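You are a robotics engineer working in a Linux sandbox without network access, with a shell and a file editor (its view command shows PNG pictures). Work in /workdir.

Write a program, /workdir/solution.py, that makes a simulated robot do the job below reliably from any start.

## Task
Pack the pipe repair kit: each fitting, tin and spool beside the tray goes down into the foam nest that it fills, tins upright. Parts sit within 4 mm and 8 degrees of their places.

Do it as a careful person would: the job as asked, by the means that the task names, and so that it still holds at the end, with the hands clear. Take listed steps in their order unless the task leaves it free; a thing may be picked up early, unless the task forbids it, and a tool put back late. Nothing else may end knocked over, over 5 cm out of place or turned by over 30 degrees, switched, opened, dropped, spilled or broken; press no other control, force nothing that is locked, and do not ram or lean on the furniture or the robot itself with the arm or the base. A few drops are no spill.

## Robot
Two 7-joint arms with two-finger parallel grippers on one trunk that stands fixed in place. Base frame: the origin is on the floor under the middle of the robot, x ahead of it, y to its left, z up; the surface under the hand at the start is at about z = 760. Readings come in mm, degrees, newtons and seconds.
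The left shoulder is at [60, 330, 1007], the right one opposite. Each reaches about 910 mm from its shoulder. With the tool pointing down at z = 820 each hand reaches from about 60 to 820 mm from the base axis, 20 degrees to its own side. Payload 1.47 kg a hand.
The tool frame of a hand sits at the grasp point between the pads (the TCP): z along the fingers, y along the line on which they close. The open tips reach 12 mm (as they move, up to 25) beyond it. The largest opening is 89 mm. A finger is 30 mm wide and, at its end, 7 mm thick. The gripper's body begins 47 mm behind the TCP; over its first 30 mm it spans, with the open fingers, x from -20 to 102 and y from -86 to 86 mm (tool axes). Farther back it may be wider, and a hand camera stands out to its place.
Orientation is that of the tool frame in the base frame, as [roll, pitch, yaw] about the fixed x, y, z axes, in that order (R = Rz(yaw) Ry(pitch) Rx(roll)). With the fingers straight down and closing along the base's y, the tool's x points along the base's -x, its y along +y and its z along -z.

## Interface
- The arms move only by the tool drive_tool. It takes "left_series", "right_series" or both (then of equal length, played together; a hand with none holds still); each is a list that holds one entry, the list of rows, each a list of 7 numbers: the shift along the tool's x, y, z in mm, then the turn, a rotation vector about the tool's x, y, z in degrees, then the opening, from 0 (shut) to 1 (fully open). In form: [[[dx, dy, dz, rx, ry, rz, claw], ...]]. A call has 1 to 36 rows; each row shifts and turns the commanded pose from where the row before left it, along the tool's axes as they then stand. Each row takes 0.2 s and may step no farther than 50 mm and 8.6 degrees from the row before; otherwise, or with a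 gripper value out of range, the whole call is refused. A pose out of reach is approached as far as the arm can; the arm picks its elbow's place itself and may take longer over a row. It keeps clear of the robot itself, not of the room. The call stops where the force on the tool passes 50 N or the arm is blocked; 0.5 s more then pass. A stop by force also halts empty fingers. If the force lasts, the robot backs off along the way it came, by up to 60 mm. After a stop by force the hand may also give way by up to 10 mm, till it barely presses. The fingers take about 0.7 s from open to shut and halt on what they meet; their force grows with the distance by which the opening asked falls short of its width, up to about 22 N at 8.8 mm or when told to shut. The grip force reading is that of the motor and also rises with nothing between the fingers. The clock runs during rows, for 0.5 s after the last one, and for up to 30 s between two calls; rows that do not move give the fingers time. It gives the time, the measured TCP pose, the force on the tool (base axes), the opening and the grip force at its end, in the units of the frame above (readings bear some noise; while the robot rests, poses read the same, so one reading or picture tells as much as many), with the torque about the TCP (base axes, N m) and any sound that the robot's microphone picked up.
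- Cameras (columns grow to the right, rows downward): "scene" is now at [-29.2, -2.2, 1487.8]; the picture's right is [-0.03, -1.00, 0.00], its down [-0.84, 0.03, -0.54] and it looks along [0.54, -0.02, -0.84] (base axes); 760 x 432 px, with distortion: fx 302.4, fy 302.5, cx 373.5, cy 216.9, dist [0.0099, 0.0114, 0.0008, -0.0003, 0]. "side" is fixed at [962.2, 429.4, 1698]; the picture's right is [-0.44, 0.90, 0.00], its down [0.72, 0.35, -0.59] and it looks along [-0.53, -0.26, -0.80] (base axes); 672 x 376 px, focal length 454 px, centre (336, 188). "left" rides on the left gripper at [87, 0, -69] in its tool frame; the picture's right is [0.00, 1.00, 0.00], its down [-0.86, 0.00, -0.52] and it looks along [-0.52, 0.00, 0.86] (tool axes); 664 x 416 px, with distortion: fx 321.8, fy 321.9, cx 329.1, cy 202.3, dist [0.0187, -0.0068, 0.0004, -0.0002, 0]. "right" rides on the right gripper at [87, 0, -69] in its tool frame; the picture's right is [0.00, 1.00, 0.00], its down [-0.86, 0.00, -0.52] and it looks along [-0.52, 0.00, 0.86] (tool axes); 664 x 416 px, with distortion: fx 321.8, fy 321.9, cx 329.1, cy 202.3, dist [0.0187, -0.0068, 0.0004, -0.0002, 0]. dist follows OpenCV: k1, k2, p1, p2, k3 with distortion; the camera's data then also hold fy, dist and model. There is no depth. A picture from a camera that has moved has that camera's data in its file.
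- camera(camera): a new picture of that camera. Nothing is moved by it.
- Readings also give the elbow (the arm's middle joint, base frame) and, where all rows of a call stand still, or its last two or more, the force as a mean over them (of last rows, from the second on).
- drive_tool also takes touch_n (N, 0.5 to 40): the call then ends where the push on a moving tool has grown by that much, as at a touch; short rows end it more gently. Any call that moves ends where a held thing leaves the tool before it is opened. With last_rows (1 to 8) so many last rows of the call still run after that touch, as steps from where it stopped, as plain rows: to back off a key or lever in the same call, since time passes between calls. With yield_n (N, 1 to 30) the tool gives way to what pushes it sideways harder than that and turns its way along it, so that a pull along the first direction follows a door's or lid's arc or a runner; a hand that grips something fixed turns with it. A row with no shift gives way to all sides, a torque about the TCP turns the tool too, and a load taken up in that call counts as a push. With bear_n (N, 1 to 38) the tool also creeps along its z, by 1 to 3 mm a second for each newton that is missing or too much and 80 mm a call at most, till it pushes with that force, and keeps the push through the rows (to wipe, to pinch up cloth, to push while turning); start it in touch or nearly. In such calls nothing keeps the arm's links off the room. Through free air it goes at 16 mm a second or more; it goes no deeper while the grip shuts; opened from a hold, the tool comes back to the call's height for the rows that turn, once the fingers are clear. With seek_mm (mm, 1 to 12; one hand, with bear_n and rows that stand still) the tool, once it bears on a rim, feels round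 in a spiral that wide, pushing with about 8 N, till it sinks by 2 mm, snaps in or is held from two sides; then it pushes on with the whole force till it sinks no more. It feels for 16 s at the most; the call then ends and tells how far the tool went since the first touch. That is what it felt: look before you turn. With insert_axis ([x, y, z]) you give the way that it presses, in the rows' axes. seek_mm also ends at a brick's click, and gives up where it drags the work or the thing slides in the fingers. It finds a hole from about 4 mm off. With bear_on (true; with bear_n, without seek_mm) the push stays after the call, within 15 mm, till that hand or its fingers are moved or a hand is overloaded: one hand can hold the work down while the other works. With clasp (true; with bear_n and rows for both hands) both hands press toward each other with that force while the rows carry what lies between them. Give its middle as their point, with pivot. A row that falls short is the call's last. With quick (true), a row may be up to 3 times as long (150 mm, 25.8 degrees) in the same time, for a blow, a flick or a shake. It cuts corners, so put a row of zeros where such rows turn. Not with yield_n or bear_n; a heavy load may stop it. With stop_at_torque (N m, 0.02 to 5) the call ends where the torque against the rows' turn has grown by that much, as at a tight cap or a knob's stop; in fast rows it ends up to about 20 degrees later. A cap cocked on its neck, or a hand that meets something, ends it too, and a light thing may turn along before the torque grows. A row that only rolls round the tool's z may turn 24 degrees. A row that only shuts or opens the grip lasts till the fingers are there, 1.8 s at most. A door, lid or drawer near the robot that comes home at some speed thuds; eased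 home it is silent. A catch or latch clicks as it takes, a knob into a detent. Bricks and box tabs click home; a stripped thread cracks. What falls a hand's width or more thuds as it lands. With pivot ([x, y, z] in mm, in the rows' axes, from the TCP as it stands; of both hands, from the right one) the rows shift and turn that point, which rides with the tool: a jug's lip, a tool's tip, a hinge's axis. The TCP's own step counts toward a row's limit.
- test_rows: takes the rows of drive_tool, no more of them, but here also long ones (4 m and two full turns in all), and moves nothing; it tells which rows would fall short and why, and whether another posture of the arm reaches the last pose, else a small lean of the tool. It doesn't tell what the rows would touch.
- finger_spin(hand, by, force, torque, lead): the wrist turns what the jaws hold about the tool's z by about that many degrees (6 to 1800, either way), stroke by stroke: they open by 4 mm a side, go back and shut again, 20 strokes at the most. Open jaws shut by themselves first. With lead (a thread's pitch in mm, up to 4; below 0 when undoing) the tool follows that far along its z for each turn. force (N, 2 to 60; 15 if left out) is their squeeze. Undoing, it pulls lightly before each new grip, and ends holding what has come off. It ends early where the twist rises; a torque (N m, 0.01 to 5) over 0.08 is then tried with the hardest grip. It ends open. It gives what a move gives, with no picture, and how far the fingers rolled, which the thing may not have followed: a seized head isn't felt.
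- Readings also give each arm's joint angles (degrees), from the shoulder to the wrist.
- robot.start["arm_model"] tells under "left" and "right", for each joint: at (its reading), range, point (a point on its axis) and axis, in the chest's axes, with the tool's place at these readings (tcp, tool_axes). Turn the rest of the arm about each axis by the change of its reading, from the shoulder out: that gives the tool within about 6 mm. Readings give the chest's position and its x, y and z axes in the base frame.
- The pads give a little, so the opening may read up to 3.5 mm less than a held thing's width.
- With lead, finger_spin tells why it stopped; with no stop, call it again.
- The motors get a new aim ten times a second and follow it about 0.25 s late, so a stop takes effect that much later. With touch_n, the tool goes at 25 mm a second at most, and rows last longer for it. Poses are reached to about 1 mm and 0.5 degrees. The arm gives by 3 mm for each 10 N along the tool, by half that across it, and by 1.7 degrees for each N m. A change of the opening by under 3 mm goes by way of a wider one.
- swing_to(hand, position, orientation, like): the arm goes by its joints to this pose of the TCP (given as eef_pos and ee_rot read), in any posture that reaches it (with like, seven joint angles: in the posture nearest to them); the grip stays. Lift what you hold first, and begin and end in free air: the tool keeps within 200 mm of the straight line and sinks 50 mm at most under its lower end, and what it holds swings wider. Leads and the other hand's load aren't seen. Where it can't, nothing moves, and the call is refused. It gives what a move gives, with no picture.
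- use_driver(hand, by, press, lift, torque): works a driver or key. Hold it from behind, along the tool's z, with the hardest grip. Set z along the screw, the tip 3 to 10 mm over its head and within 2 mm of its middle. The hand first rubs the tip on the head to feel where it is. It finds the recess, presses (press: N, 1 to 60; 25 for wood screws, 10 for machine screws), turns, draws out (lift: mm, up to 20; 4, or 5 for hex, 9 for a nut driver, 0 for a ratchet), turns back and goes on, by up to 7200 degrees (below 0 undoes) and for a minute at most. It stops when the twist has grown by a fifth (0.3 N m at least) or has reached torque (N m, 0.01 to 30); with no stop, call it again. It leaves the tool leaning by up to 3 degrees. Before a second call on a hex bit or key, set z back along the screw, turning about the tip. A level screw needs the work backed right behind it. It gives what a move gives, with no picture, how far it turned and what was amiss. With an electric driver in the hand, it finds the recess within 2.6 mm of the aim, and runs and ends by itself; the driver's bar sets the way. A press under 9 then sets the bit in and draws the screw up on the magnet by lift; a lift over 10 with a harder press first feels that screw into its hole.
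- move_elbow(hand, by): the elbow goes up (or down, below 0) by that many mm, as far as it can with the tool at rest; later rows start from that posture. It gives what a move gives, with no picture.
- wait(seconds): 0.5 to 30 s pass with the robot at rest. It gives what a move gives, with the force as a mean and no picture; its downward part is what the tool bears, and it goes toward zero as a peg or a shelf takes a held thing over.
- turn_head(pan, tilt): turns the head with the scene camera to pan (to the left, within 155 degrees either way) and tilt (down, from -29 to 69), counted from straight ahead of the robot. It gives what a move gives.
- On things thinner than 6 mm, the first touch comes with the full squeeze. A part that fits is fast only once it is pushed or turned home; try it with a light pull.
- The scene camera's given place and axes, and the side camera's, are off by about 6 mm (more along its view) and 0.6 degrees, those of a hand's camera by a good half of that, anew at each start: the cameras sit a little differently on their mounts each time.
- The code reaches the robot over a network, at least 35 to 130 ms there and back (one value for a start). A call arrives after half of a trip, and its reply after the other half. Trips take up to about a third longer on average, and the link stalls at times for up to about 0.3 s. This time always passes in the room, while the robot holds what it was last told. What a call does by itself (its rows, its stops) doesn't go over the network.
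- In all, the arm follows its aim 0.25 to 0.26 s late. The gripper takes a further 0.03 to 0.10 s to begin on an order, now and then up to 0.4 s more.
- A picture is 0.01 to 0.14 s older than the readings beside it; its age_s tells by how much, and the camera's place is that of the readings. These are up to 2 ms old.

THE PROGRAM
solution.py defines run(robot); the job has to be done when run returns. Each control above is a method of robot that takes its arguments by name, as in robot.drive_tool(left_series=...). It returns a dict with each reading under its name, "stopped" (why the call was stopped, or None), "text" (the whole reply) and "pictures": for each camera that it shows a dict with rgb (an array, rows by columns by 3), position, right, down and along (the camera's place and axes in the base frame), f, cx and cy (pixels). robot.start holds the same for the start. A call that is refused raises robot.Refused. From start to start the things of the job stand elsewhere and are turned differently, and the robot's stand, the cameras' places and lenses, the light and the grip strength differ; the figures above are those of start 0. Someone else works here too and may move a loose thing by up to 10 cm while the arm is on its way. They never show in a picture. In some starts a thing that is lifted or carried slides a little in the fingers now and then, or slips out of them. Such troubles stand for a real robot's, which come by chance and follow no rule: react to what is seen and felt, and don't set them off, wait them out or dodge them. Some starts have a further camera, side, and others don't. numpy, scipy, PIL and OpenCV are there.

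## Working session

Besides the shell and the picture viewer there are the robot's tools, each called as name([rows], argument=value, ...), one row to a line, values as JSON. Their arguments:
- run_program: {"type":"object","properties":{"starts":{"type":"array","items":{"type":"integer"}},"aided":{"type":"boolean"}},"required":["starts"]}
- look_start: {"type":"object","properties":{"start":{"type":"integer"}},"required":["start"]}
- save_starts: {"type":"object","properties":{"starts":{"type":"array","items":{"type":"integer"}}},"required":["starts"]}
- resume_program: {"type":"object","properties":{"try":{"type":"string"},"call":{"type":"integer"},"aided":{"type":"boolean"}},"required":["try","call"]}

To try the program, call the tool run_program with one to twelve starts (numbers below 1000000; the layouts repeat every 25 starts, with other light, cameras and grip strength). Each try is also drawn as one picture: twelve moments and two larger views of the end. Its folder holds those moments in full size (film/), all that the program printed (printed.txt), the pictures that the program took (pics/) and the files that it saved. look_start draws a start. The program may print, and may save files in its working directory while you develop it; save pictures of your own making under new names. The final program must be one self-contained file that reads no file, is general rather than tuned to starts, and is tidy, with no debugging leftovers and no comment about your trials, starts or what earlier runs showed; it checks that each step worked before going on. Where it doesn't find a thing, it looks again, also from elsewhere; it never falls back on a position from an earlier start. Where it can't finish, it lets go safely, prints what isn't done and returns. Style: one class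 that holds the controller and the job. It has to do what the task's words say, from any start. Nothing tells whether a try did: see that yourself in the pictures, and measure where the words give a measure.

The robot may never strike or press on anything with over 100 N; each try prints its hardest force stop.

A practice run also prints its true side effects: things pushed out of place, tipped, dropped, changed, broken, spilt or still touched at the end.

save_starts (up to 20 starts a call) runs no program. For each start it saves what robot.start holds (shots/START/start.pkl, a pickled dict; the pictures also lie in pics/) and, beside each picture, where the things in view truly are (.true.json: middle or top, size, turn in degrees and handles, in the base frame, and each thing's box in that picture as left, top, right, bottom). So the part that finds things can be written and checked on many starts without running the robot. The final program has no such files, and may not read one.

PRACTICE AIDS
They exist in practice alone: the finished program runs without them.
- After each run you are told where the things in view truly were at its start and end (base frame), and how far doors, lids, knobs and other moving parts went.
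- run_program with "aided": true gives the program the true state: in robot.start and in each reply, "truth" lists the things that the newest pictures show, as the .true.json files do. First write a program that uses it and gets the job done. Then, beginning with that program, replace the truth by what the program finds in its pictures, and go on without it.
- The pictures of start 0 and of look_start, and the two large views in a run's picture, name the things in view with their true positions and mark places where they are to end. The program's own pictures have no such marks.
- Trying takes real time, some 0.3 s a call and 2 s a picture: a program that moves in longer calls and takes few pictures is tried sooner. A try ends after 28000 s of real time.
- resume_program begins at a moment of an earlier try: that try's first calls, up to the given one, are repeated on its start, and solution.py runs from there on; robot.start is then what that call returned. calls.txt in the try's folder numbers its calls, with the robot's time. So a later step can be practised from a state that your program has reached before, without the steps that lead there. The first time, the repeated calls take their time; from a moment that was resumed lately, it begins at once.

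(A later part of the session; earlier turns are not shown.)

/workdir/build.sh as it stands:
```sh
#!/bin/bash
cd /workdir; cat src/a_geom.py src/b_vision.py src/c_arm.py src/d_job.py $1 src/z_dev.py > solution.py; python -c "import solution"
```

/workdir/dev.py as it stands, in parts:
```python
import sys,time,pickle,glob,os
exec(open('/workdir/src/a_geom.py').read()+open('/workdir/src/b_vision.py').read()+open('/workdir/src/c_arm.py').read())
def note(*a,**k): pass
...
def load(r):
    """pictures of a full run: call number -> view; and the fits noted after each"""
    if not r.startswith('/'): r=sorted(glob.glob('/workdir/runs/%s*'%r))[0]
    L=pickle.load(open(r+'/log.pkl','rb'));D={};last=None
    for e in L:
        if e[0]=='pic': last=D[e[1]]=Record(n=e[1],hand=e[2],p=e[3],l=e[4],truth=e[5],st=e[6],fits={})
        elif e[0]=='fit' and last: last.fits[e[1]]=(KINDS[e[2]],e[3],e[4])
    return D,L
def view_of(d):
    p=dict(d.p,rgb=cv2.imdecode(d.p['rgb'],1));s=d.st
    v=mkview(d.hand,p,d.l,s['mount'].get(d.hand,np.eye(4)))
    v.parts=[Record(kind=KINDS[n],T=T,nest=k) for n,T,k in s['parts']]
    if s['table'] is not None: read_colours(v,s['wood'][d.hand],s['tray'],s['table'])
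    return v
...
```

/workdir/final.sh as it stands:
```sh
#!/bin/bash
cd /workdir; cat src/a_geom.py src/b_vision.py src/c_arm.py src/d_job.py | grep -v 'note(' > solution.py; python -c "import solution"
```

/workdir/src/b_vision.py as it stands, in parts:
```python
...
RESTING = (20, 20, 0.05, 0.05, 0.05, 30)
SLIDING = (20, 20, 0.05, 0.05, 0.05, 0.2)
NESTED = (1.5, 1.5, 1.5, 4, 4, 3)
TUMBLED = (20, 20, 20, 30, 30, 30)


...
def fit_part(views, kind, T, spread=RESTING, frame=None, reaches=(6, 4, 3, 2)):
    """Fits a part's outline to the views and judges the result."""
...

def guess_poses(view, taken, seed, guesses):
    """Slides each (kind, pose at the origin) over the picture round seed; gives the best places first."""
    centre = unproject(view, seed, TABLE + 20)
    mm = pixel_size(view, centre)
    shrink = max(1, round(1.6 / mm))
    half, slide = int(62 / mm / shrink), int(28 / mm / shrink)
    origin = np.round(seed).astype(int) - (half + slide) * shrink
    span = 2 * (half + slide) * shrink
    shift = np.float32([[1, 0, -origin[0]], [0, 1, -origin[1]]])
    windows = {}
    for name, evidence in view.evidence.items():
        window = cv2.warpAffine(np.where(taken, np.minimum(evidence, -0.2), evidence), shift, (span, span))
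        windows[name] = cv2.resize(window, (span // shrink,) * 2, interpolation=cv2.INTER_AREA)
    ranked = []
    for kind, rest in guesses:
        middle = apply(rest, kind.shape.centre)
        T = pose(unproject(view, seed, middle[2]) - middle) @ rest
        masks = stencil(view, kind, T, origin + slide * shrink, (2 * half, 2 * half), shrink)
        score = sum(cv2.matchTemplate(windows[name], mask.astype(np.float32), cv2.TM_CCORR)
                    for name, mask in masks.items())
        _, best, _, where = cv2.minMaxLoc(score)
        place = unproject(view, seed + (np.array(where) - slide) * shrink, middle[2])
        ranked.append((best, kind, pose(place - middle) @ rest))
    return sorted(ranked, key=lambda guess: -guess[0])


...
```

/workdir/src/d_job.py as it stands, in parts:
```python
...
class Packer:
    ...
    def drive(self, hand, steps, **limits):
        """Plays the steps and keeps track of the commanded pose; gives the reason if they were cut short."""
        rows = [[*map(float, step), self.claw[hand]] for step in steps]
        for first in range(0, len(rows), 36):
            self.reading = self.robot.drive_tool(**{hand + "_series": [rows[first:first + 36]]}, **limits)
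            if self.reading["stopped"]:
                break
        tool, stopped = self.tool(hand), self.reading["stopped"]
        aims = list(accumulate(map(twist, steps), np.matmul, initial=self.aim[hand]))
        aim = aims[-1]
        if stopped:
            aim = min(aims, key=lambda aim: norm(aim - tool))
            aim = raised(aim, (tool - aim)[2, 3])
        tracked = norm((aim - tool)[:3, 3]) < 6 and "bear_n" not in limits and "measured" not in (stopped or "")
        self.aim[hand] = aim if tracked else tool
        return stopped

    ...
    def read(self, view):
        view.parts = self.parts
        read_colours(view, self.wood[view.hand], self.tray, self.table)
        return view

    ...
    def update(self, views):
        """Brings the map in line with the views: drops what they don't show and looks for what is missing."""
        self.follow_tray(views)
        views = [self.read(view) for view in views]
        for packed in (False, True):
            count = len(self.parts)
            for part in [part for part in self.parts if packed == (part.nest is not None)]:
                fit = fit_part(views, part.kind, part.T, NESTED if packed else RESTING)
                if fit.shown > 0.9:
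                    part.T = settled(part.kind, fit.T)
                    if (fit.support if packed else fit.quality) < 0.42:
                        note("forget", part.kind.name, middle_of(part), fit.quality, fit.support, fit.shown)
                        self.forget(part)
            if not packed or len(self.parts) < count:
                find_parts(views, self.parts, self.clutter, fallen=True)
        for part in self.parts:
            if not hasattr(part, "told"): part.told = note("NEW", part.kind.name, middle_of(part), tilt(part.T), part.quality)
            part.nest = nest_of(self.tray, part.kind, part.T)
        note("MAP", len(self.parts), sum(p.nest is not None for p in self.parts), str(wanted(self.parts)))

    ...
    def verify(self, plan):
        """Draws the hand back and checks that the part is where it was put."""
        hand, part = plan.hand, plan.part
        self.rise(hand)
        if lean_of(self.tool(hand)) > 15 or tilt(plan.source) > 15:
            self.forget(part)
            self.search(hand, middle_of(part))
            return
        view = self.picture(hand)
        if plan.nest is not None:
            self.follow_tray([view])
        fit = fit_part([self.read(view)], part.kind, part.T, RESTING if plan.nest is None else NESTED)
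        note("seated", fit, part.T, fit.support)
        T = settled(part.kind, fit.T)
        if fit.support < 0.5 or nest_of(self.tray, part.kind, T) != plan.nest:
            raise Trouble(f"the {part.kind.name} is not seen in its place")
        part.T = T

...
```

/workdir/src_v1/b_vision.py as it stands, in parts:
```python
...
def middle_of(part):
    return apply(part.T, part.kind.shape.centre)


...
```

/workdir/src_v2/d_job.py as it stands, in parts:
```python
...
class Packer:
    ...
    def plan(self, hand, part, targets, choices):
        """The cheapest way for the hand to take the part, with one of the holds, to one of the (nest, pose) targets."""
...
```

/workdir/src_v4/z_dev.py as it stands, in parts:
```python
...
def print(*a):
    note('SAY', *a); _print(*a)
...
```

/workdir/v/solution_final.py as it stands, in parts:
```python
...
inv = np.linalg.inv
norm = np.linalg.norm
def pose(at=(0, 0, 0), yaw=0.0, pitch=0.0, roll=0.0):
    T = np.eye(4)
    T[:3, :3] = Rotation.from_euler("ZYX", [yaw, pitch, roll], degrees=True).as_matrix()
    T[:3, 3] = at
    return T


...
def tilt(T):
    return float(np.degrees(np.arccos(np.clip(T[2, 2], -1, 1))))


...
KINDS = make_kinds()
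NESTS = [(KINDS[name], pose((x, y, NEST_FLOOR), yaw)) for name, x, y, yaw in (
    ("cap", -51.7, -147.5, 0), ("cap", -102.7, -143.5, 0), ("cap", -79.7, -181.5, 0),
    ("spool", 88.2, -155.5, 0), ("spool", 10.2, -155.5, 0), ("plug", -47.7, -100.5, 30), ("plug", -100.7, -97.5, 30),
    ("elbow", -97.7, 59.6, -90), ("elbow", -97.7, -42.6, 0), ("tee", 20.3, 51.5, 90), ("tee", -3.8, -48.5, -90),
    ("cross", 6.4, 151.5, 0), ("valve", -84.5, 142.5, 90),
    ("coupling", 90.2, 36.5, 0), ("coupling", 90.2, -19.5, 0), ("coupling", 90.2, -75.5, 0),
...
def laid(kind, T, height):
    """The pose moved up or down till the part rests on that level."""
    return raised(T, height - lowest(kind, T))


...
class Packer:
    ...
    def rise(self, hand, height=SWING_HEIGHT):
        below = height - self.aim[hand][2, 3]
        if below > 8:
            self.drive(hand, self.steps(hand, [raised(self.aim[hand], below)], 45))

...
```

```bash
cd /workdir; rm -rf src_v5; cp -r src src_v5; python - <<'E'
import re
p='src/b_vision.py'; s=open(p).read()
s=s.replace("NESTED = (1.5, 1.5, 1.5, 4, 4, 3)\n","NESTED = (1.5, 1.5, 1.5, 4, 4, 3)\nCAUGHT = (4, 4, 4, 12, 12, 5)\n")
s=s.replace('''def guess_poses(view, taken, seed, guesses):''','''def fit_nested(views, kind, T):
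    """The fit at T of a part in its nest, unless one that has caught on the nest's edge is clearly better."""
    seated, centre = fit_part(views, kind, T, NESTED), pose(kind.shape.centre)
    tips = [laid(kind, T @ centre @ pose(pitch=pitch, roll=roll) @ inv(centre), T[2, 3])
            for pitch, roll in ((15, 0), (-15, 0), (0, 15), (0, -15))]
    caught = max((fit_part(views, kind, tip, CAUGHT) for tip in tips), key=lambda fit: fit.match)
    note("nested", kind.name, seated.match, seated.support, caught.match, caught.support, tilt(caught.T), middle_of(caught) - middle_of(seated), seated.score, caught.score)
    return caught if tilt(caught.T) > 7.5 and caught.match > seated.match + 0.04 else seated


def guess_poses(view, taken, seed, guesses):''')
open(p,'w').write(s)
p='src/d_job.py'; s=open(p).read()
s=s.replace("fit = fit_part(views, part.kind, part.T, NESTED if packed else RESTING)","fit = (fit_nested if packed else fit_part)(views, part.kind, part.T)")
s=s.replace("fit = fit_part([self.read(view)], part.kind, part.T, RESTING if plan.nest is None else NESTED)","fit = (fit_part if plan.nest is None else fit_nested)([self.read(view)], part.kind, part.T)")
assert "norm((aim - tool)[:3, 3]) < 6 and" in s
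s=s.replace("norm((aim - tool)[:3, 3]) < 6 and","norm((aim - tool)[:3, 3]) < 10 and")
open(p,'w').write(s)
E
cat > t41.py <<'E'
from dev import *
import dev
R=[]
def note(tag,*a): R.append((cur,)+a)
dev.note=note
store,views,tray,parts=pickle.load(open('runs/024_start124/seat.pkl','rb'))
for vs in [[v] for v in store]+[views]:
    cur='TIP'
    fit_nested(vs,KINDS['elbow'],next(p for p in parts if p.nest==7).T); print(R.pop())
for r in sys.argv[1:]:
  for run in sorted(glob.glob(f'runs/{r}*')):
    D,L=load('/workdir/'+run)
    for n,d in D.items():
        if 'seated' in d.fits:
            k,F,T=d.fits['seated']
            if abs(T[2,3]-768)<2:
                cur=(run[5:],n); v=view_of(d); fit_nested([v],k,T)
    ns=sorted(D)[-3:]; vs=[view_of(D[n]) for n in ns]; t=time.time()
    for q in vs[0].parts:
        if q.nest is not None: cur=(run[5:],'final'); fit_nested(vs,q.kind,q.T)
    print(run,round(time.time()-t,1),'s')
pickle.dump(R,open('v/nested.pkl','wb'))
print(len(R))
for r in sorted([r for r in R if r[6]>7.5],key=lambda r:r[2]-r[4])[:25]: print(r[0],r[1],*np.round(r[2:7],2),r[7].round(1),round(r[9]/r[8],2))
E
python t41.py 014 012 2>&1 | cut -c1-260
```

```text
('TIP', 'elbow', 0.5649395984661779, 0.806293637769318, 0.6026930733543104, 0.8363171787580728, 17.563386907433667, array([-0.29, -0.05,  3.6 ]), np.float64(1636.5129732748867), np.float64(1888.74033796812))
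('TIP', 'elbow', 0.6599763559968156, 0.7912478748722179, 0.7419561590587588, 0.9019797028917255, 20.606181472416488, array([-0.31, -0.25,  2.14]), np.float64(1718.8626548626648), np.float64(1775.3991824762184))
('TIP', 'elbow', 0.5762385654073148, 0.692901016922418, 0.6012509573270858, 0.7123485773994048, 17.3628619138234, array([ 0.25, -1.57,  3.18]), np.float64(1011.165671471744), np.float64(1265.293110559439))
('TIP', 'elbow', 0.5703951478294524, 0.7154778948364505, 0.6305600708861078, 0.8844828653632896, 19.763046357190078, array([-0.67, -0.02,  3.84]), np.float64(1669.9461812871255), np.float64(2280.16761207491))
('TIP', 'elbow', 0.5503815214062039, 0.809087556218033, 0.6390489127205221, 0.9089663020701477, 22.24013697033825, array([-1.24, -0.14,  3.71]), np.float64(4567.707441607554), np.float64(6299.216397042826))
runs/014_start25 4.6 s
runs/014_start26 4.7 s
runs/014_start27 4.1 s
runs/014_start29 4.0 s
runs/014_start32 4.8 s
runs/014_start35 4.1 s
runs/012_start11 5.0 s
runs/012_start12 5.4 s
runs/012_start14 7.0 s
runs/012_start6 6.3 s
runs/012_start8 6.2 s
runs/012_start9 6.5 s
432
('014_start35', 240) primer tin 0.51 0.89 0.53 0.9 7.58 [-0.4  1.1  4. ] 0.98
('014_start26', 'final') cap 0.66 0.98 0.68 0.97 9.24 [-0.4 -0.1  0.9] 1.0
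('012_start12', 110) cross 0.83 0.97 0.84 0.84 17.38 [0.3 0.4 0.9] 0.91
('012_start6', 'final') cap 0.57 0.91 0.58 0.9 7.75 [-0.6 -0.1  0.5] 1.01
('014_start35', 'final') cap 0.69 0.93 0.69 0.95 8.11 [-0.9 -0.3  0.2] 0.99
('014_start35', 'final') cap 0.7 0.94 0.69 0.97 9.9 [-1.1 -1.  -0.2] 1.03
('014_start26', 231) valve 0.51 0.82 0.49 0.78 9.18 [ 1.9 -0.9  1.6] 0.79
('014_start26', 285) cement tin 0.51 0.9 0.49 0.81 8.68 [-1.2 -0.3  1.3] 0.89
('012_start11', 126) cross 0.83 0.98 0.79 0.89 8.31 [-0.3  0.6  1. ] 0.97
('012_start11', 'final') valve 0.57 0.85 0.53 0.73 11.59 [-1.8 -0.1  0.5] 0.73
('014_start25', 243) primer tin 0.48 0.73 0.44 0.76 13.63 [-0.2 -1.3  6. ] 0.91
('012_start6', 195) tee 0.67 0.79 0.63 0.7 8.44 [-0.8  1.6  3.7] 0.91
('012_start6', 221) primer tin 0.48 0.77 0.43 0.7 11.83 [-0.   1.4  5.9] 0.69
('012_start11', 189) elbow 0.61 0.8 0.55 0.81 22.4 [-0.4  0.1  4.7] 0.93
('014_start25', 256) valve 0.63 0.9 0.57 0.73 7.72 [-0.   1.   1.7] 0.9
('014_start27', 275) cement tin 0.54 0.81 0.47 0.77 13.12 [-0.1 -1.   5.3] 0.81
('012_start14', 'final') cement tin 0.6 0.93 0.53 0.86 9.61 [0.  0.1 2.2] 0.98
('014_start32', 299) cement tin 0.55 0.95 0.48 0.77 16.5 [-1.7 -4.   0.9] 0.81
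('014_start29', 96) elbow 0.7 0.95 0.62 0.95 11.76 [-0.9 -0.1  0.9] 0.96
('012_start12', 298) cement tin 0.58 0.93 0.5 0.82 9.0 [-1.1 -0.2  1.4] 0.87
('014_start32', 272) valve 0.59 0.89 0.51 0.65 7.55 [-0.  -0.6  2.9] 0.87
('014_start25', 297) cement tin 0.54 0.94 0.46 0.8 9.55 [ 0.3 -0.6  3. ] 0.81
('012_start12', 192) elbow 0.72 0.96 0.63 0.97 16.0 [-1.6 -0.2  1. ] 0.97
('012_start14', 244) valve 0.64 0.94 0.55 0.71 8.7 [0.1 1.2 1.2] 0.86
('012_start6', 328) cement tin 0.55 0.87 0.46 0.73 9.6 [-0.6  0.2  2.8] 0.77
```

```bash
cd /workdir; cat > src/y_off.py <<'E'

# ---- practice only: lowers parts a little off their nests, to try the seating check
class Packer(Packer):
    def __init__(s, robot):
        super().__init__(robot); s.rng = np.random.default_rng(int(abs(sum(robot.start['right_eef_pos']) * 100))); s.done = set()
    def lower(s, plan, place):
        name = plan.part.kind.name
        if plan.nest is not None and plan.nest not in s.done and (name in ('elbow', 'tee', 'cross', 'valve', 'spool') or s.rng.random() < 0.4):
            s.done.add(plan.nest)
            way = (place @ inv(plan.held))[:3, 0] * (1, 1, 0)
            sign = s.rng.choice([-1, 1])
            if name == 'elbow': sign = np.sign(way @ (place[:3, 0] + place[:3, 1]))
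            off = way * sign * s.rng.uniform(1.8, 3.5)
            note('DROP off', name, plan.nest, off)
            place = pose(off) @ place
        return super().lower(plan, place)
E
./build.sh src/y_off.py
```

```text
(no output)
```

run_program(starts=[48,41,42,43], aided=true)

```text
start 48: the program ran to its end; ended at 602 s after 331 calls; force stops 0; side effects: none; picture: runs/025_start48/film.png
truly, at the start (base frame, mm): cement tin middle [576.0, -246.0, 796.0], turned -159.0 degrees; primer tin middle [615.0, 497.0, 792.0], turned 38.0 degrees; slip coupling middle [650.0, 301.0, 787.0], turned -13.0 degrees; slip coupling middle [600.0, -336.0, 787.0], turned -165.0 degrees; slip coupling middle [573.0, -138.0, 787.0], turned 158.0 degrees; thread tape spool middle [542.0, 407.0, 771.0], turned -116.0 degrees; thread tape spool middle [345.0, -338.0, 771.0], turned -105.0 degrees; slip cross middle [456.0, -186.0, 777.0], turned 153.0 degrees; slip tee middle [411.0, 397.0, 777.0], turned 7.0 degrees; slip tee middle [502.0, -381.0, 777.0], turned -5.0 degrees; red-handled valve middle [263.0, -214.0, 790.0], turned -101.0 degrees; slip elbow middle [353.0, 481.0, 777.0], turned 74.0 degrees; slip elbow middle [261.0, 434.0, 777.0], turned -158.0 degrees; brass hex plug middle [280.0, 4.0, 775.0], turned 72.0 degrees; brass hex plug middle [281.0, 522.0, 775.0], turned -105.0 degrees; pipe end cap middle [302.0, 329.0, 773.0], turned 78.0 degrees
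truly, at the end (base frame, mm): cement tin middle [561.0, 283.0, 804.0], turned -108.0 degrees; primer tin middle [562.0, 215.0, 800.0], turned 22.0 degrees; slip coupling middle [562.0, 157.0, 795.0], turned -26.0 degrees; slip coupling middle [562.0, 102.0, 795.0], turned -133.0 degrees; slip coupling middle [563.0, 44.0, 795.0], turned 164.0 degrees; thread tape spool middle [559.0, -35.0, 779.0], turned -165.0 degrees; thread tape spool middle [484.0, -35.0, 779.0], turned -60.0 degrees; slip cross middle [477.0, 273.0, 785.0], turned -180.0 degrees; slip tee middle [479.0, 71.0, 785.0], turned -90.0 degrees; slip tee middle [480.0, 172.0, 785.0], turned 90.0 degrees; red-handled valve middle [387.0, 261.0, 798.0], turned -90.0 degrees; slip elbow middle [384.0, 89.0, 785.0], turned 0.0 degrees; slip elbow middle [386.0, 168.0, 785.0], turned -90.0 degrees; brass hex plug middle [372.0, 23.0, 783.0], turned 92.0 degrees; brass hex plug middle [425.0, 20.0, 783.0], turned 151.0 degrees; pipe end cap middle [369.0, -25.0, 781.0], turned 32.0 degrees
the fingers did not close on the tee
all parts are in their nests

start 41: the program ran to its end; ended at 649 s after 353 calls; force stops 0; side effects: none; picture: runs/025_start41/film.png
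truly, at the start (base frame, mm): cement tin middle [583.0, -437.0, 796.0], turned 155.0 degrees; primer tin middle [634.0, 368.0, 792.0], turned -113.0 degrees; slip coupling middle [549.0, 265.0, 787.0], turned -119.0 degrees; slip coupling middle [669.0, -141.0, 787.0], turned 153.0 degrees; slip coupling middle [647.0, 25.0, 787.0], turned -4.0 degrees; thread tape spool middle [385.0, 349.0, 771.0], turned -81.0 degrees; thread tape spool middle [407.0, -526.0, 771.0], turned 25.0 degrees; slip cross middle [540.0, -323.0, 777.0], turned -68.0 degrees; slip tee middle [288.0, 249.0, 777.0], turned 175.0 degrees; slip tee middle [374.0, -311.0, 777.0], turned -29.0 degrees; red-handled valve middle [269.0, -224.0, 790.0], turned 127.0 degrees; slip elbow middle [465.0, 257.0, 777.0], turned -6.0 degrees; slip elbow middle [393.0, 233.0, 777.0], turned 90.0 degrees; brass hex plug middle [281.0, 108.0, 775.0], turned -63.0 degrees; brass hex plug middle [271.0, 369.0, 775.0], turned -106.0 degrees; pipe end cap middle [277.0, 40.0, 773.0], turned -21.0 degrees
truly, at the end (base frame, mm): cement tin middle [562.0, 133.0, 804.0], turned -158.0 degrees; primer tin middle [562.0, 67.0, 800.0], turned -133.0 degrees; slip coupling middle [561.0, -49.0, 795.0], turned -126.0 degrees; slip coupling middle [563.0, -105.0, 795.0], turned 161.0 degrees; slip coupling middle [563.0, 8.0, 795.0], turned -6.0 degrees; thread tape spool middle [561.0, -185.0, 779.0], turned -136.0 degrees; thread tape spool middle [483.0, -187.0, 779.0], turned 80.0 degrees; slip cross middle [478.0, 122.0, 785.0], turned 1.0 degrees; slip tee middle [482.0, 20.0, 785.0], turned 90.0 degrees; slip tee middle [479.0, -80.0, 785.0], turned -90.0 degrees; red-handled valve middle [389.0, 112.0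, 798.0], turned -90.0 degrees; slip elbow middle [384.0, 18.0, 785.0], turned -90.0 degrees; slip elbow middle [386.0, -63.0, 785.0], turned 0.0 degrees; brass hex plug middle [373.0, -129.0, 783.0], turned -90.0 degrees; brass hex plug middle [425.0, -132.0, 783.0], turned -149.0 degrees; pipe end cap middle [370.0, -173.0, 781.0], turned -55.0 degrees
the fingers did not close on the cap
stopped in row 7 (right hand): the held thing left the tool; the commanded pose is now the measured one
all parts are in their nests

start 42: the program ran to its end; ended at 739 s after 396 calls; force stops 0; side effects: none; picture: runs/025_start42/film.png
truly, at the start (base frame, mm): cement tin middle [647.0, -249.0, 796.0], turned 121.0 degrees; primer tin middle [649.0, 466.0, 792.0], turned -61.0 degrees; slip coupling middle [644.0, 292.0, 787.0], turned 17.0 degrees; slip coupling middle [670.0, -156.0, 787.0], turned 46.0 degrees; slip coupling middle [569.0, -148.0, 787.0], turned 40.0 degrees; thread tape spool middle [528.0, 494.0, 771.0], turned -91.0 degrees; thread tape spool middle [280.0, -175.0, 771.0], turned 21.0 degrees; slip cross middle [485.0, -188.0, 777.0], turned -93.0 degrees; slip tee middle [392.0, 402.0, 777.0], turned -61.0 degrees; slip tee middle [454.0, -335.0, 777.0], turned 92.0 degrees; red-handled valve middle [399.0, -179.0, 790.0], turned -81.0 degrees; slip elbow middle [553.0, 391.0, 777.0], turned 166.0 degrees; slip elbow middle [291.0, 380.0, 777.0], turned -136.0 degrees; brass hex plug middle [295.0, 525.0, 775.0], turned -149.0 degrees; brass hex plug middle [353.0, 483.0, 775.0], turned 70.0 degrees; pipe end cap middle [274.0, 176.0, 773.0], turned 112.0 degrees
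truly, at the end (base frame, mm): cement tin middle [560.0, 282.0, 804.0], turned 165.0 degrees; primer tin middle [561.0, 215.0, 800.0], turned -85.0 degrees; slip coupling middle [559.0, 157.0, 795.0], turned -2.0 degrees; slip coupling middle [560.0, 99.0, 795.0], turned 81.0 degrees; slip coupling middle [560.0, 43.0, 795.0], turned 63.0 degrees; thread tape spool middle [555.0, -37.0, 779.0], turned -149.0 degrees; thread tape spool middle [477.0, -35.0, 779.0], turned 18.0 degrees; slip cross middle [475.0, 272.0, 785.0], turned -90.0 degrees; slip tee middle [477.0, 73.0, 785.0], turned -90.0 degrees; slip tee middle [478.0, 170.0, 785.0], turned 90.0 degrees; red-handled valve middle [383.0, 262.0, 798.0], turned -91.0 degrees; slip elbow middle [383.0, 90.0, 785.0], turned 0.0 degrees; slip elbow middle [383.0, 168.0, 785.0], turned -90.0 degrees; brass hex plug middle [369.0, 24.0, 783.0], turned 89.0 degrees; brass hex plug middle [421.0, 21.0, 783.0], turned 31.0 degrees; pipe end cap middle [417.0, -26.0, 781.0], turned 88.0 degrees
stopped in row 7 (left hand): the held thing left the tool; the commanded pose is now the measured one
the fingers did not close on the elbow
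stopped in row 8 (left hand): the held thing left the tool; the commanded pose is now the measured one
stopped in row 9 (left hand): the held thing left the tool; the commanded pose is now the measured one
all parts are in their nests

start 43: the program ran to its end; ended at 658 s after 346 calls; force stops 0; side effects: none; picture: runs/025_start43/film.png
truly, at the start (base frame, mm): cement tin middle [553.0, -388.0, 796.0], turned 139.0 degrees; primer tin middle [634.0, 386.0, 792.0], turned -78.0 degrees; slip coupling middle [307.0, 379.0, 787.0], turned -46.0 degrees; slip coupling middle [402.0, -257.0, 787.0], turned 146.0 degrees; slip coupling middle [665.0, -77.0, 787.0], turned -147.0 degrees; thread tape spool middle [503.0, 501.0, 771.0], turned -147.0 degrees; thread tape spool middle [304.0, -228.0, 771.0], turned -86.0 degrees; slip cross middle [594.0, -246.0, 777.0], turned -106.0 degrees; slip tee middle [394.0, 402.0, 777.0], turned -9.0 degrees; slip tee middle [488.0, -185.0, 777.0], turned 106.0 degrees; red-handled valve middle [308.0, -351.0, 790.0], turned -28.0 degrees; slip elbow middle [538.0, 397.0, 777.0], turned -7.0 degrees; slip elbow middle [278.0, 499.0, 777.0], turned 78.0 degrees; brass hex plug middle [288.0, 313.0, 775.0], turned 124.0 degrees; brass hex plug middle [399.0, 490.0, 775.0], turned 151.0 degrees; pipe end cap middle [285.0, 238.0, 773.0], turned -142.0 degrees
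truly, at the end (base frame, mm): cement tin middle [560.0, 282.0, 804.0], turned -147.0 degrees; primer tin middle [561.0, 217.0, 800.0], turned -94.0 degrees; slip coupling middle [562.0, 157.0, 795.0], turned -67.0 degrees; slip coupling middle [561.0, 43.0, 795.0], turned -179.0 degrees; slip coupling middle [561.0, 100.0, 795.0], turned -133.0 degrees; thread tape spool middle [561.0, -35.0, 779.0], turned 150.0 degrees; thread tape spool middle [482.0, -37.0, 779.0], turned -67.0 degrees; slip cross middle [476.0, 272.0, 785.0], turned 0.0 degrees; slip tee middle [479.0, 72.0, 785.0], turned -90.0 degrees; slip tee middle [481.0, 172.0, 785.0], turned 90.0 degrees; red-handled valve middle [385.0, 263.0, 798.0], turned 90.0 degrees; slip elbow middle [385.0, 168.0, 785.0], turned -90.0 degrees; slip elbow middle [385.0, 87.0, 785.0], turned 0.0 degrees; brass hex plug middle [423.0, 20.0, 783.0], turned 91.0 degrees; brass hex plug middle [371.0, 22.0, 783.0], turned 90.0 degrees; pipe end cap middle [418.0, -28.0, 781.0], turned -158.0 degrees
the fingers did not close on the cap
all parts are in their nests
```

```bash
cd /workdir; cp v/solution_final.py solution.py; for d in runs/025*; do echo "== $d loops $(grep -c ' loop ' $d/notes.txt) plans $(grep -c PLAN $d/notes.txt) offs $(grep -c 'DROP off' $d/notes.txt)"; awk '$2=="SAY" || $2=="NEW" || $2=="forget" || ($2=="PLAN" && /None/) {print substr($0,1,110)} $2=="nested" {o=($4=="tin")?1:0; if ($(8+o)>7.5 && $(6+o)>$(4+o)-0.01) print}' $d/notes.txt | head -30; done
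```

```text
== runs/025_start41 loops 25 plans 21 offs 12
 68 SAY the fingers did not close on the cap
 77 NEW cap [250.3 -13.4 773.1] 0.00 0.93
214 PLAN left spool None [385.0 348.7 771.3] 0.00 0.00 0.00 387.20
275 SAY stopped in row 7 (right hand): the held thing left the tool; the commanded pose is now the measured on
284 nested coupling 0.00 0.00 0.00 0.00 15.00 [0.0 0.0 3.4] 0.00 0.00
284 NEW valve [245.8 -200.9 790.1] 0.01 0.87
353 SAY all parts are in their nests
== runs/025_start42 loops 31 plans 23 offs 14
137 SAY stopped in row 7 (left hand): the held thing left the tool; the commanded pose is now the measured one
146 nested spool 0.00 0.00 0.00 0.00 15.00 [0.0 0.0 7.1] 52.05 50.97
146 nested cap 0.00 0.00 0.00 0.00 15.00 [0.0 0.0 3.0] 0.00 0.00
146 nested spool 0.00 0.00 0.00 0.00 15.00 [0.0 0.0 7.1] 0.00 0.00
146 nested cap 0.00 0.00 0.00 0.00 15.00 [0.0 0.0 3.0] 0.00 0.00
146 nested cap 0.00 0.00 0.00 0.00 15.00 [0.0 0.0 3.0] 0.00 0.00
146 NEW plug [353.9 485.3 775.5] 0.00 0.74
229 SAY the fingers did not close on the elbow
238 nested spool 0.00 0.00 0.00 0.00 15.00 [0.0 0.0 7.1] 0.00 0.00
238 nested plug 0.58 0.96 0.59 0.97 10.18 [-0.1 -0.2 0.3] 2200.28 2196.14
238 nested cap 0.00 0.00 0.00 0.00 15.00 [0.0 0.0 3.0] 154.49 151.26
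238 nested spool 0.00 0.00 0.00 0.00 15.00 [0.0 0.0 7.1] 0.00 0.00
238 nested cap 0.66 0.94 0.69 0.96 9.53 [0.9 -0.1 2.4] 633.09 632.25
238 NEW elbow [640.9 389.4 776.7] 0.00 0.94
276 SAY stopped in row 8 (left hand): the held thing left the tool; the commanded pose is now the measured one
285 nested spool 0.00 0.00 0.00 0.00 15.00 [0.0 0.0 7.1] 0.00 0.00
285 nested cap 0.72 0.96 0.73 0.93 21.33 [0.2 -0.2 2.8] 2077.02 2103.12
285 nested cap 0.64 0.77 0.73 0.73 29.27 [0.8 0.4 2.2] 1279.08 1063.04
285 NEW primer tin [652.2 480.2 792.4] 0.00 0.86
305 SAY stopped in row 9 (left hand): the held thing left the tool; the commanded pose is now the measured one
314 NEW valve [399.9 -197.7 790.0] 0.01 0.88
358 PLAN right cement tin None [645.8 -248.7 796.7] 0.00 0.00 0.00 661.10
395 nested cap 0.72 0.99 0.72 0.99 8.06 [0.6 0.2 2.5] 1234.70 1237.88
396 SAY all parts are in their nests
== runs/025_start43 loops 19 plans 21 offs 10
 50 SAY the fingers did not close on the cap
 59 NEW cap [302.6 121.1 773.0] 0.00 0.85
206 PLAN right cross None [594.1 -246.4 776.7] 0.00 0.00 0.00 382.50
277 nested primer tin 0.55 0.90 0.55 0.88 8.27 [0.3 0.8 3.4] 2257.40 2156.19
307 PLAN right cement tin None [552.6 -388.0 796.7] 0.00 0.00 0.00 573.00
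346 SAY all parts are in their nests
== runs/025_start48 loops 19 plans 20 offs 11
183 SAY the fingers did not close on the tee
192 nested spool 0.00 0.00 0.00 0.00 15.00 [0.0 0.0 7.1] 0.00 0.00
192 nested cap 0.00 0.00 0.00 0.00 15.00 [0.0 0.0 3.0] 0.00 0.00
192 nested spool 0.00 0.00 0.00 0.00 15.00 [0.0 0.0 7.1] 0.00 0.00
192 nested cap 0.00 0.00 0.00 0.00 15.00 [0.0 0.0 3.0] 0.00 0.00
192 nested cap 0.00 0.00 0.00 0.00 15.00 [0.0 0.0 3.0] 0.00 0.00
192 nested plug 0.00 0.00 0.00 0.00 15.00 [0.0 0.0 3.4] 0.00 0.00
192 NEW tee [486.7 410.5 776.7] 0.00 0.91
296 PLAN right cement tin None [576.0 -245.3 796.7] 0.00 0.00 0.00 534.20
331 SAY all parts are in their nests
```

```bash
cd /workdir; python - <<'E'
import pickle,glob,re
R=[(r[1],r[2],r[4],r[6],r[8],r[9]) for r in pickle.load(open('v/nested.pkl','rb'))]
for f in glob.glob('runs/025*/notes.txt'):
    for l in open(f):
        m=re.match(r'\s*\d+ nested ([a-z ]+) (\S+) (\S+) (\S+) (\S+) (\S+) \[.*\] (\S+) (\S+)',l)
        if m: g=m.groups(); R.append((g[0],*map(float,(g[1],g[3],g[5],g[6],g[7]))))
R=[r for r in R if r[1]>0]
print(len(R))
for r in sorted([r for r in R if r[3]>7.5],key=lambda r:-r[5]/r[4])[:6]: print(r[0],*[round(float(x),2) for x in r[1:]],round(r[5]/r[4],3))
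E
python - <<'E'
p='/workdir/src/b_vision.py'; s=open(p).read()
s=s.replace("for tip in tips), key=lambda fit: fit.match)","for tip in tips), key=lambda fit: fit.score)")
s=s.replace("return caught if tilt(caught.T) > 7.5 and caught.match > seated.match + 0.04 else seated","return caught if caught.match > seated.match and caught.score > 1.08 * seated.score else seated")
open(p,'w').write(s)
E
sed -i 's/^for r in sorted.*/for r in sorted([r for r in R if r[6]>7.5 and r[4]>r[2]],key=lambda r:-r[9]\/r[8])[:6]: print(r[0],r[1],*np.round(r[2:7],2),r[7].round(1),round(r[9]\/r[8],3))/; s/print(R.pop())/r=R.pop(); print("TIP",*np.round(r[2:7],2),round(r[9]\/r[8],3))/; s/^    print(run,round.*//' t41.py; python t41.py 014 012 025 | cut -c1-160
```

```text
631
cap 0.7 0.69 9.9 1255.61 1295.22 1.032
cap 0.57 0.58 7.75 2370.63 2404.27 1.014
cap 0.72 0.73 21.33 2077.02 2103.12 1.013
primer tin 0.47 0.41 8.98 1538.27 1556.78 1.012
cap 0.65 0.64 8.79 2963.96 2972.78 1.003
cap 0.72 0.72 8.06 1234.7 1237.88 1.003
TIP 0.56 0.81 0.6 0.84 17.56 1.154
TIP 0.66 0.79 0.74 0.9 20.61 1.033
TIP 0.58 0.69 0.54 0.68 15.59 1.36
TIP 0.57 0.72 0.63 0.88 19.76 1.365
TIP 0.55 0.81 0.64 0.91 22.24 1.379
576
('012_start6', 44) cap 0.64 0.94 0.65 0.88 7.83 [ 0.1 -0.1  2.7] 1.06
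('025_start43', 100) cap 0.67 0.95 0.68 0.97 8.01 [ 0.  -0.   2.1] 1.057
('014_start26', 'final') cap 0.67 0.93 0.68 0.92 9.63 [0.4 0.1 2.6] 1.039
('012_start6', 'final') cap 0.57 0.91 0.58 0.9 7.75 [-0.6 -0.1  0.5] 1.014
('025_start48', 'final') cap 0.71 0.97 0.71 0.97 9.15 [-0.6 -0.5  0.2] 1.012
('014_start26', 'final') cap 0.66 0.98 0.68 0.97 9.24 [-0.4 -0.1  0.9] 1.0
```

```bash
cd /workdir; python - <<'E'
import pickle,numpy as np
R=pickle.load(open('v/nested.pkl','rb'))
for r in sorted(R,key=lambda r:-r[9]/r[8])[:8]: print(r[0],r[1],*np.round(r[2:7],2),r[7].round(1),round(r[8]),round(r[9]/r[8],3))
p='/workdir/src/b_vision.py'; s=open(p).read()
s=s.replace("return caught if caught.match > seated.match and caught.score > 1.08 * seated.score else seated","return caught if tilt(caught.T) > 7.5 and caught.score > 1.12 * seated.score else seated")
open(p,'w').write(s)
E
cat > src/y_tip.py <<'E'

# ---- practice only: begins with most parts believed packed
class Packer(Packer):
    def overviews(s):
        s.rise("left")
        ov = super().overviews(); next(ov); yield from ov
    def survey(s, overview):
        ok = super().survey(overview)
        for k, (kind, T) in enumerate(NESTS):
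            if k not in (14, 16): s.parts.append(Record(kind=kind, T=s.tray @ T, nest=k, told=1))
        return ok
E
./build.sh src/y_tip.py
```

```text
('012_start9', 84) plug 0.48 0.98 0.52 0.97 3.39 [0.7 0.8 2.9] 891 1.109
('012_start11', 100) plug 0.56 0.99 0.58 0.98 1.16 [0.3 0.6 1.3] 970 1.108
('012_start11', 113) plug 0.52 0.99 0.53 0.91 5.03 [0.5 1.6 4.3] 978 1.089
('012_start6', 'final') coupling 0.71 0.92 0.73 0.93 2.05 [ 0.9  0.1 -0. ] 3523 1.087
('012_start6', 70) cap 0.63 0.98 0.67 0.98 7.03 [0.6 0.  3.2] 1025 1.085
('025_start41', 198) plug 0.56 0.98 0.57 0.95 3.07 [1.  0.1 2.3] 1054 1.08
('025_start48', 85) plug 0.54 0.97 0.54 0.98 5.16 [0.4 0.7 3.1] 959 1.075
('025_start48', 72) cap 0.65 0.98 0.69 0.98 5.55 [0.7 0.5 3.2] 1064 1.07
```

resume_program(try="018_start124", call=257)

```text
start 124: the program ran to its end; ended at 721 s after 119 calls; force stops 0; side effects: none; picture: runs/026_start124/film.png
truly, at the start (base frame, mm): cement tin middle [529.0, -430.0, 796.0], turned -30.0 degrees; primer tin middle [662.0, 304.0, 792.0], turned 104.0 degrees; slip coupling middle [567.0, 255.0, 787.0], turned -174.0 degrees; slip coupling middle [361.0, -330.0, 787.0], turned 155.0 degrees; slip coupling middle [657.0, -252.0, 787.0], turned 7.0 degrees; thread tape spool middle [474.0, 348.0, 771.0], turned -28.0 degrees; thread tape spool middle [372.0, -408.0, 771.0], turned 32.0 degrees; slip cross middle [497.0, -318.0, 777.0], turned -102.0 degrees; slip tee middle [371.0, 293.0, 777.0], turned -27.0 degrees; slip tee middle [285.0, -283.0, 777.0], turned 82.0 degrees; red-handled valve middle [268.0, -411.0, 790.0], turned -31.0 degrees; slip elbow middle [485.0, 252.0, 777.0], turned -54.0 degrees; slip elbow middle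 [269.0, 292.0, 777.0], turned 92.0 degrees; brass hex plug middle [269.0, -108.0, 775.0], turned -80.0 degrees; brass hex plug middle [578.0, 324.0, 775.0], turned 4.0 degrees; pipe end cap middle [273.0, 98.0, 773.0], turned 162.0 degrees
truly, at the end (base frame, mm): cement tin middle [561.0, 132.0, 804.0], turned 15.0 degrees; primer tin middle [561.0, 65.0, 800.0], turned 65.0 degrees; slip coupling middle [562.0, -49.0, 795.0], turned 162.0 degrees; slip coupling middle [562.0, 6.0, 795.0], turned 175.0 degrees; slip coupling middle [561.0, -104.0, 795.0], turned 14.0 degrees; thread tape spool middle [559.0, -185.0, 779.0], turned -90.0 degrees; thread tape spool middle [481.0, -185.0, 779.0], turned 64.0 degrees; slip cross middle [477.0, 122.0, 785.0], turned -90.0 degrees; slip tee middle [479.0, -79.0, 785.0], turned -90.0 degrees; slip tee middle [479.0, 23.0, 785.0], turned 90.0 degrees; red-handled valve middle [387.0, 113.0, 798.0], turned 90.0 degrees; slip elbow middle [384.0, 20.0, 785.0], turned -89.0 degrees; slip elbow middle [385.0, -62.0, 785.0], turned 0.0 degrees; brass hex plug middle [371.0, -127.0, 783.0], turned -89.0 degrees; brass hex plug middle [423.0, -130.0, 783.0], turned -30.0 degrees; pipe end cap middle [392.0, -212.0, 781.0], turned 107.0 degrees
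stopped in row 7 (left hand): the held thing left the tool; the commanded pose is now the measured one
all parts are in their nests
```

```bash
cd /workdir; cp v/solution_final.py solution.py; grep -vE " (nested|tray) " runs/026*/notes.txt | cut -c1-130 | tail -32; grep "nested elbow" runs/026*/notes.txt
```

```text
 64 NEW primer tin [645.7 305.6 792.4] 0.00 0.86
 64 MAP 18 16 []
 64 PLAN right elbow None [380.2 19.5 788.0] 18.18 18.18 0.00 601.60
 67 look q0.94 s0.99 [1.6 -0.1 -0.0 0.0 -0.0 -0.3] 0.97
 71 tight q0.29 s0.83 [-0.9 -0.0 0.0 0.0 0.0 -0.4] 0.49
 71 loose q0.34 s0.81 [-1.7 0.0 -0.9 -0.0 -0.0 0.8] 0.51
 71 grip q0.29 s0.83 [-0.9 -0.0 0.0 0.0 0.0 -0.4] 0.49 53.60
 74 tight q0.78 s0.92 [-1.0 0.1 0.1 0.0 0.1 -0.7] 0.57
 74 loose q0.80 s0.92 [-1.6 0.0 0.1 0.1 2.5 -0.3] 0.59
 84 found elbow [299.4 243.5 776.7] 0.00 0.92 3.00 10759.93
 84 NEW elbow [299.4 243.5 776.7] 0.00 0.92
 84 MAP 18 16 []
 84 PLAN right elbow 7 [299.4 243.5 776.7] 0.00 0.00 0.00 644.80
 86 look q0.87 s1.00 [-0.5 0.1 -0.0 0.0 -0.0 0.1] 0.88
 90 tight q0.73 s0.94 [-0.4 -0.8 -0.0 -0.0 -0.0 -0.2] 0.58
 90 loose q0.73 s0.94 [-0.4 -0.9 -0.0 -0.0 -0.0 -0.1] 0.58
 90 grip q0.73 s0.94 [-0.4 -0.8 -0.0 -0.0 -0.0 -0.2] 0.58 54.90
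 93 tight q0.32 s0.99 [-0.6 -0.0 -0.1 0.0 0.1 -0.4] 0.53
 93 loose q0.32 s1.00 [-0.3 -0.1 -0.5 0.1 0.6 -0.3] 0.53
 94 down [0.2 0.1 3.5] 3.58
 97 seated q0.93 s0.74 [0.5 -0.8 -0.7 0.7 -0.1 1.0] 0.96
 97 PLAN left primer tin 16 [645.0 305.6 792.4] 0.00 0.00 0.00 673.90
100 look q0.87 s1.00 [0.9 -0.3 -0.0 0.0 0.0 2.0] 0.90
104 tight q0.73 s0.90 [-1.0 -0.5 -0.0 0.0 0.0 0.0] 0.53
104 loose q0.73 s0.90 [-0.9 -0.6 0.0 -0.0 0.0 -0.4] 0.54
104 grip q0.73 s0.90 [-1.1 0.0 -0.0 0.0 0.0 0.0] 0.53 41.50
107 tight q0.34 s0.91 [0.5 -0.3 0.0 -0.0 0.0 0.0] 0.47
107 loose q0.41 s0.90 [-0.9 -0.7 0.8 0.3 -1.6 0.1] 0.49
108 down [-0.1 -0.2 0.3] 0
111 seated q0.37 s0.84 [-0.1 -0.8 0.4 -0.3 0.0 0.1] 0.67
118 MAP 18 18 []
119 SAY all parts are in their nests
 64 nested elbow 0.52 0.89 0.56 0.87 18.18 [-1.5 -0.4 2.9] 2683.62 3809.26
 64 nested elbow 0.62 0.90 0.53 0.79 9.02 [0.5 0.5 1.9] 4347.49 3773.45
 84 nested elbow 0.64 0.94 0.64 0.94 2.07 [0.0 0.1 0.1] 4040.91 4075.96
 97 nested elbow 0.72 0.96 0.61 0.92 11.34 [0.1 0.9 1.0] 2925.18 2768.34
118 nested elbow 0.65 0.84 0.66 0.85 1.49 [0.0 0.1 0.2] 8458.77 8534.05
118 nested elbow 0.65 0.89 0.65 0.90 0.46 [0.1 -0.0 0.2] 5354.66 5407.61
```

```bash
cd /workdir; ./final.sh; diff v/solution_final.py solution.py; awk 'length>120' solution.py | wc -l; python -m pyflakes solution.py 2>&1 | head -3; cp solution.py v/solution_final2.py; rm -rf src_v6; cp -r src src_v6
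```

```text
695a696
> CAUGHT = (4, 4, 4, 12, 12, 5)
770a772,780
> def fit_nested(views, kind, T):
>     """The fit at T of a part in its nest, unless one that has caught on the nest's edge is clearly better."""
>     seated, centre = fit_part(views, kind, T, NESTED), pose(kind.shape.centre)
>     tips = [laid(kind, T @ centre @ pose(pitch=pitch, roll=roll) @ inv(centre), T[2, 3])
>             for pitch, roll in ((15, 0), (-15, 0), (0, 15), (0, -15))]
>     caught = max((fit_part(views, kind, tip, CAUGHT) for tip in tips), key=lambda fit: fit.score)
>     return caught if tilt(caught.T) > 7.5 and caught.score > 1.12 * seated.score else seated
> 
> 
1087c1097
<         tracked = norm((aim - tool)[:3, 3]) < 6 and "bear_n" not in limits and "measured" not in (stopped or "")
---
>         tracked = norm((aim - tool)[:3, 3]) < 10 and "bear_n" not in limits and "measured" not in (stopped or "")
1234c1244
<                 fit = fit_part(views, part.kind, part.T, NESTED if packed else RESTING)
---
>                 fit = (fit_nested if packed else fit_part)(views, part.kind, part.T)
1538c1548
<         fit = fit_part([self.read(view)], part.kind, part.T, RESTING if plan.nest is None else NESTED)
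---
>         fit = (fit_part if plan.nest is None else fit_nested)([self.read(view)], part.kind, part.T)
0
python3.13: No module named pyflakes
```

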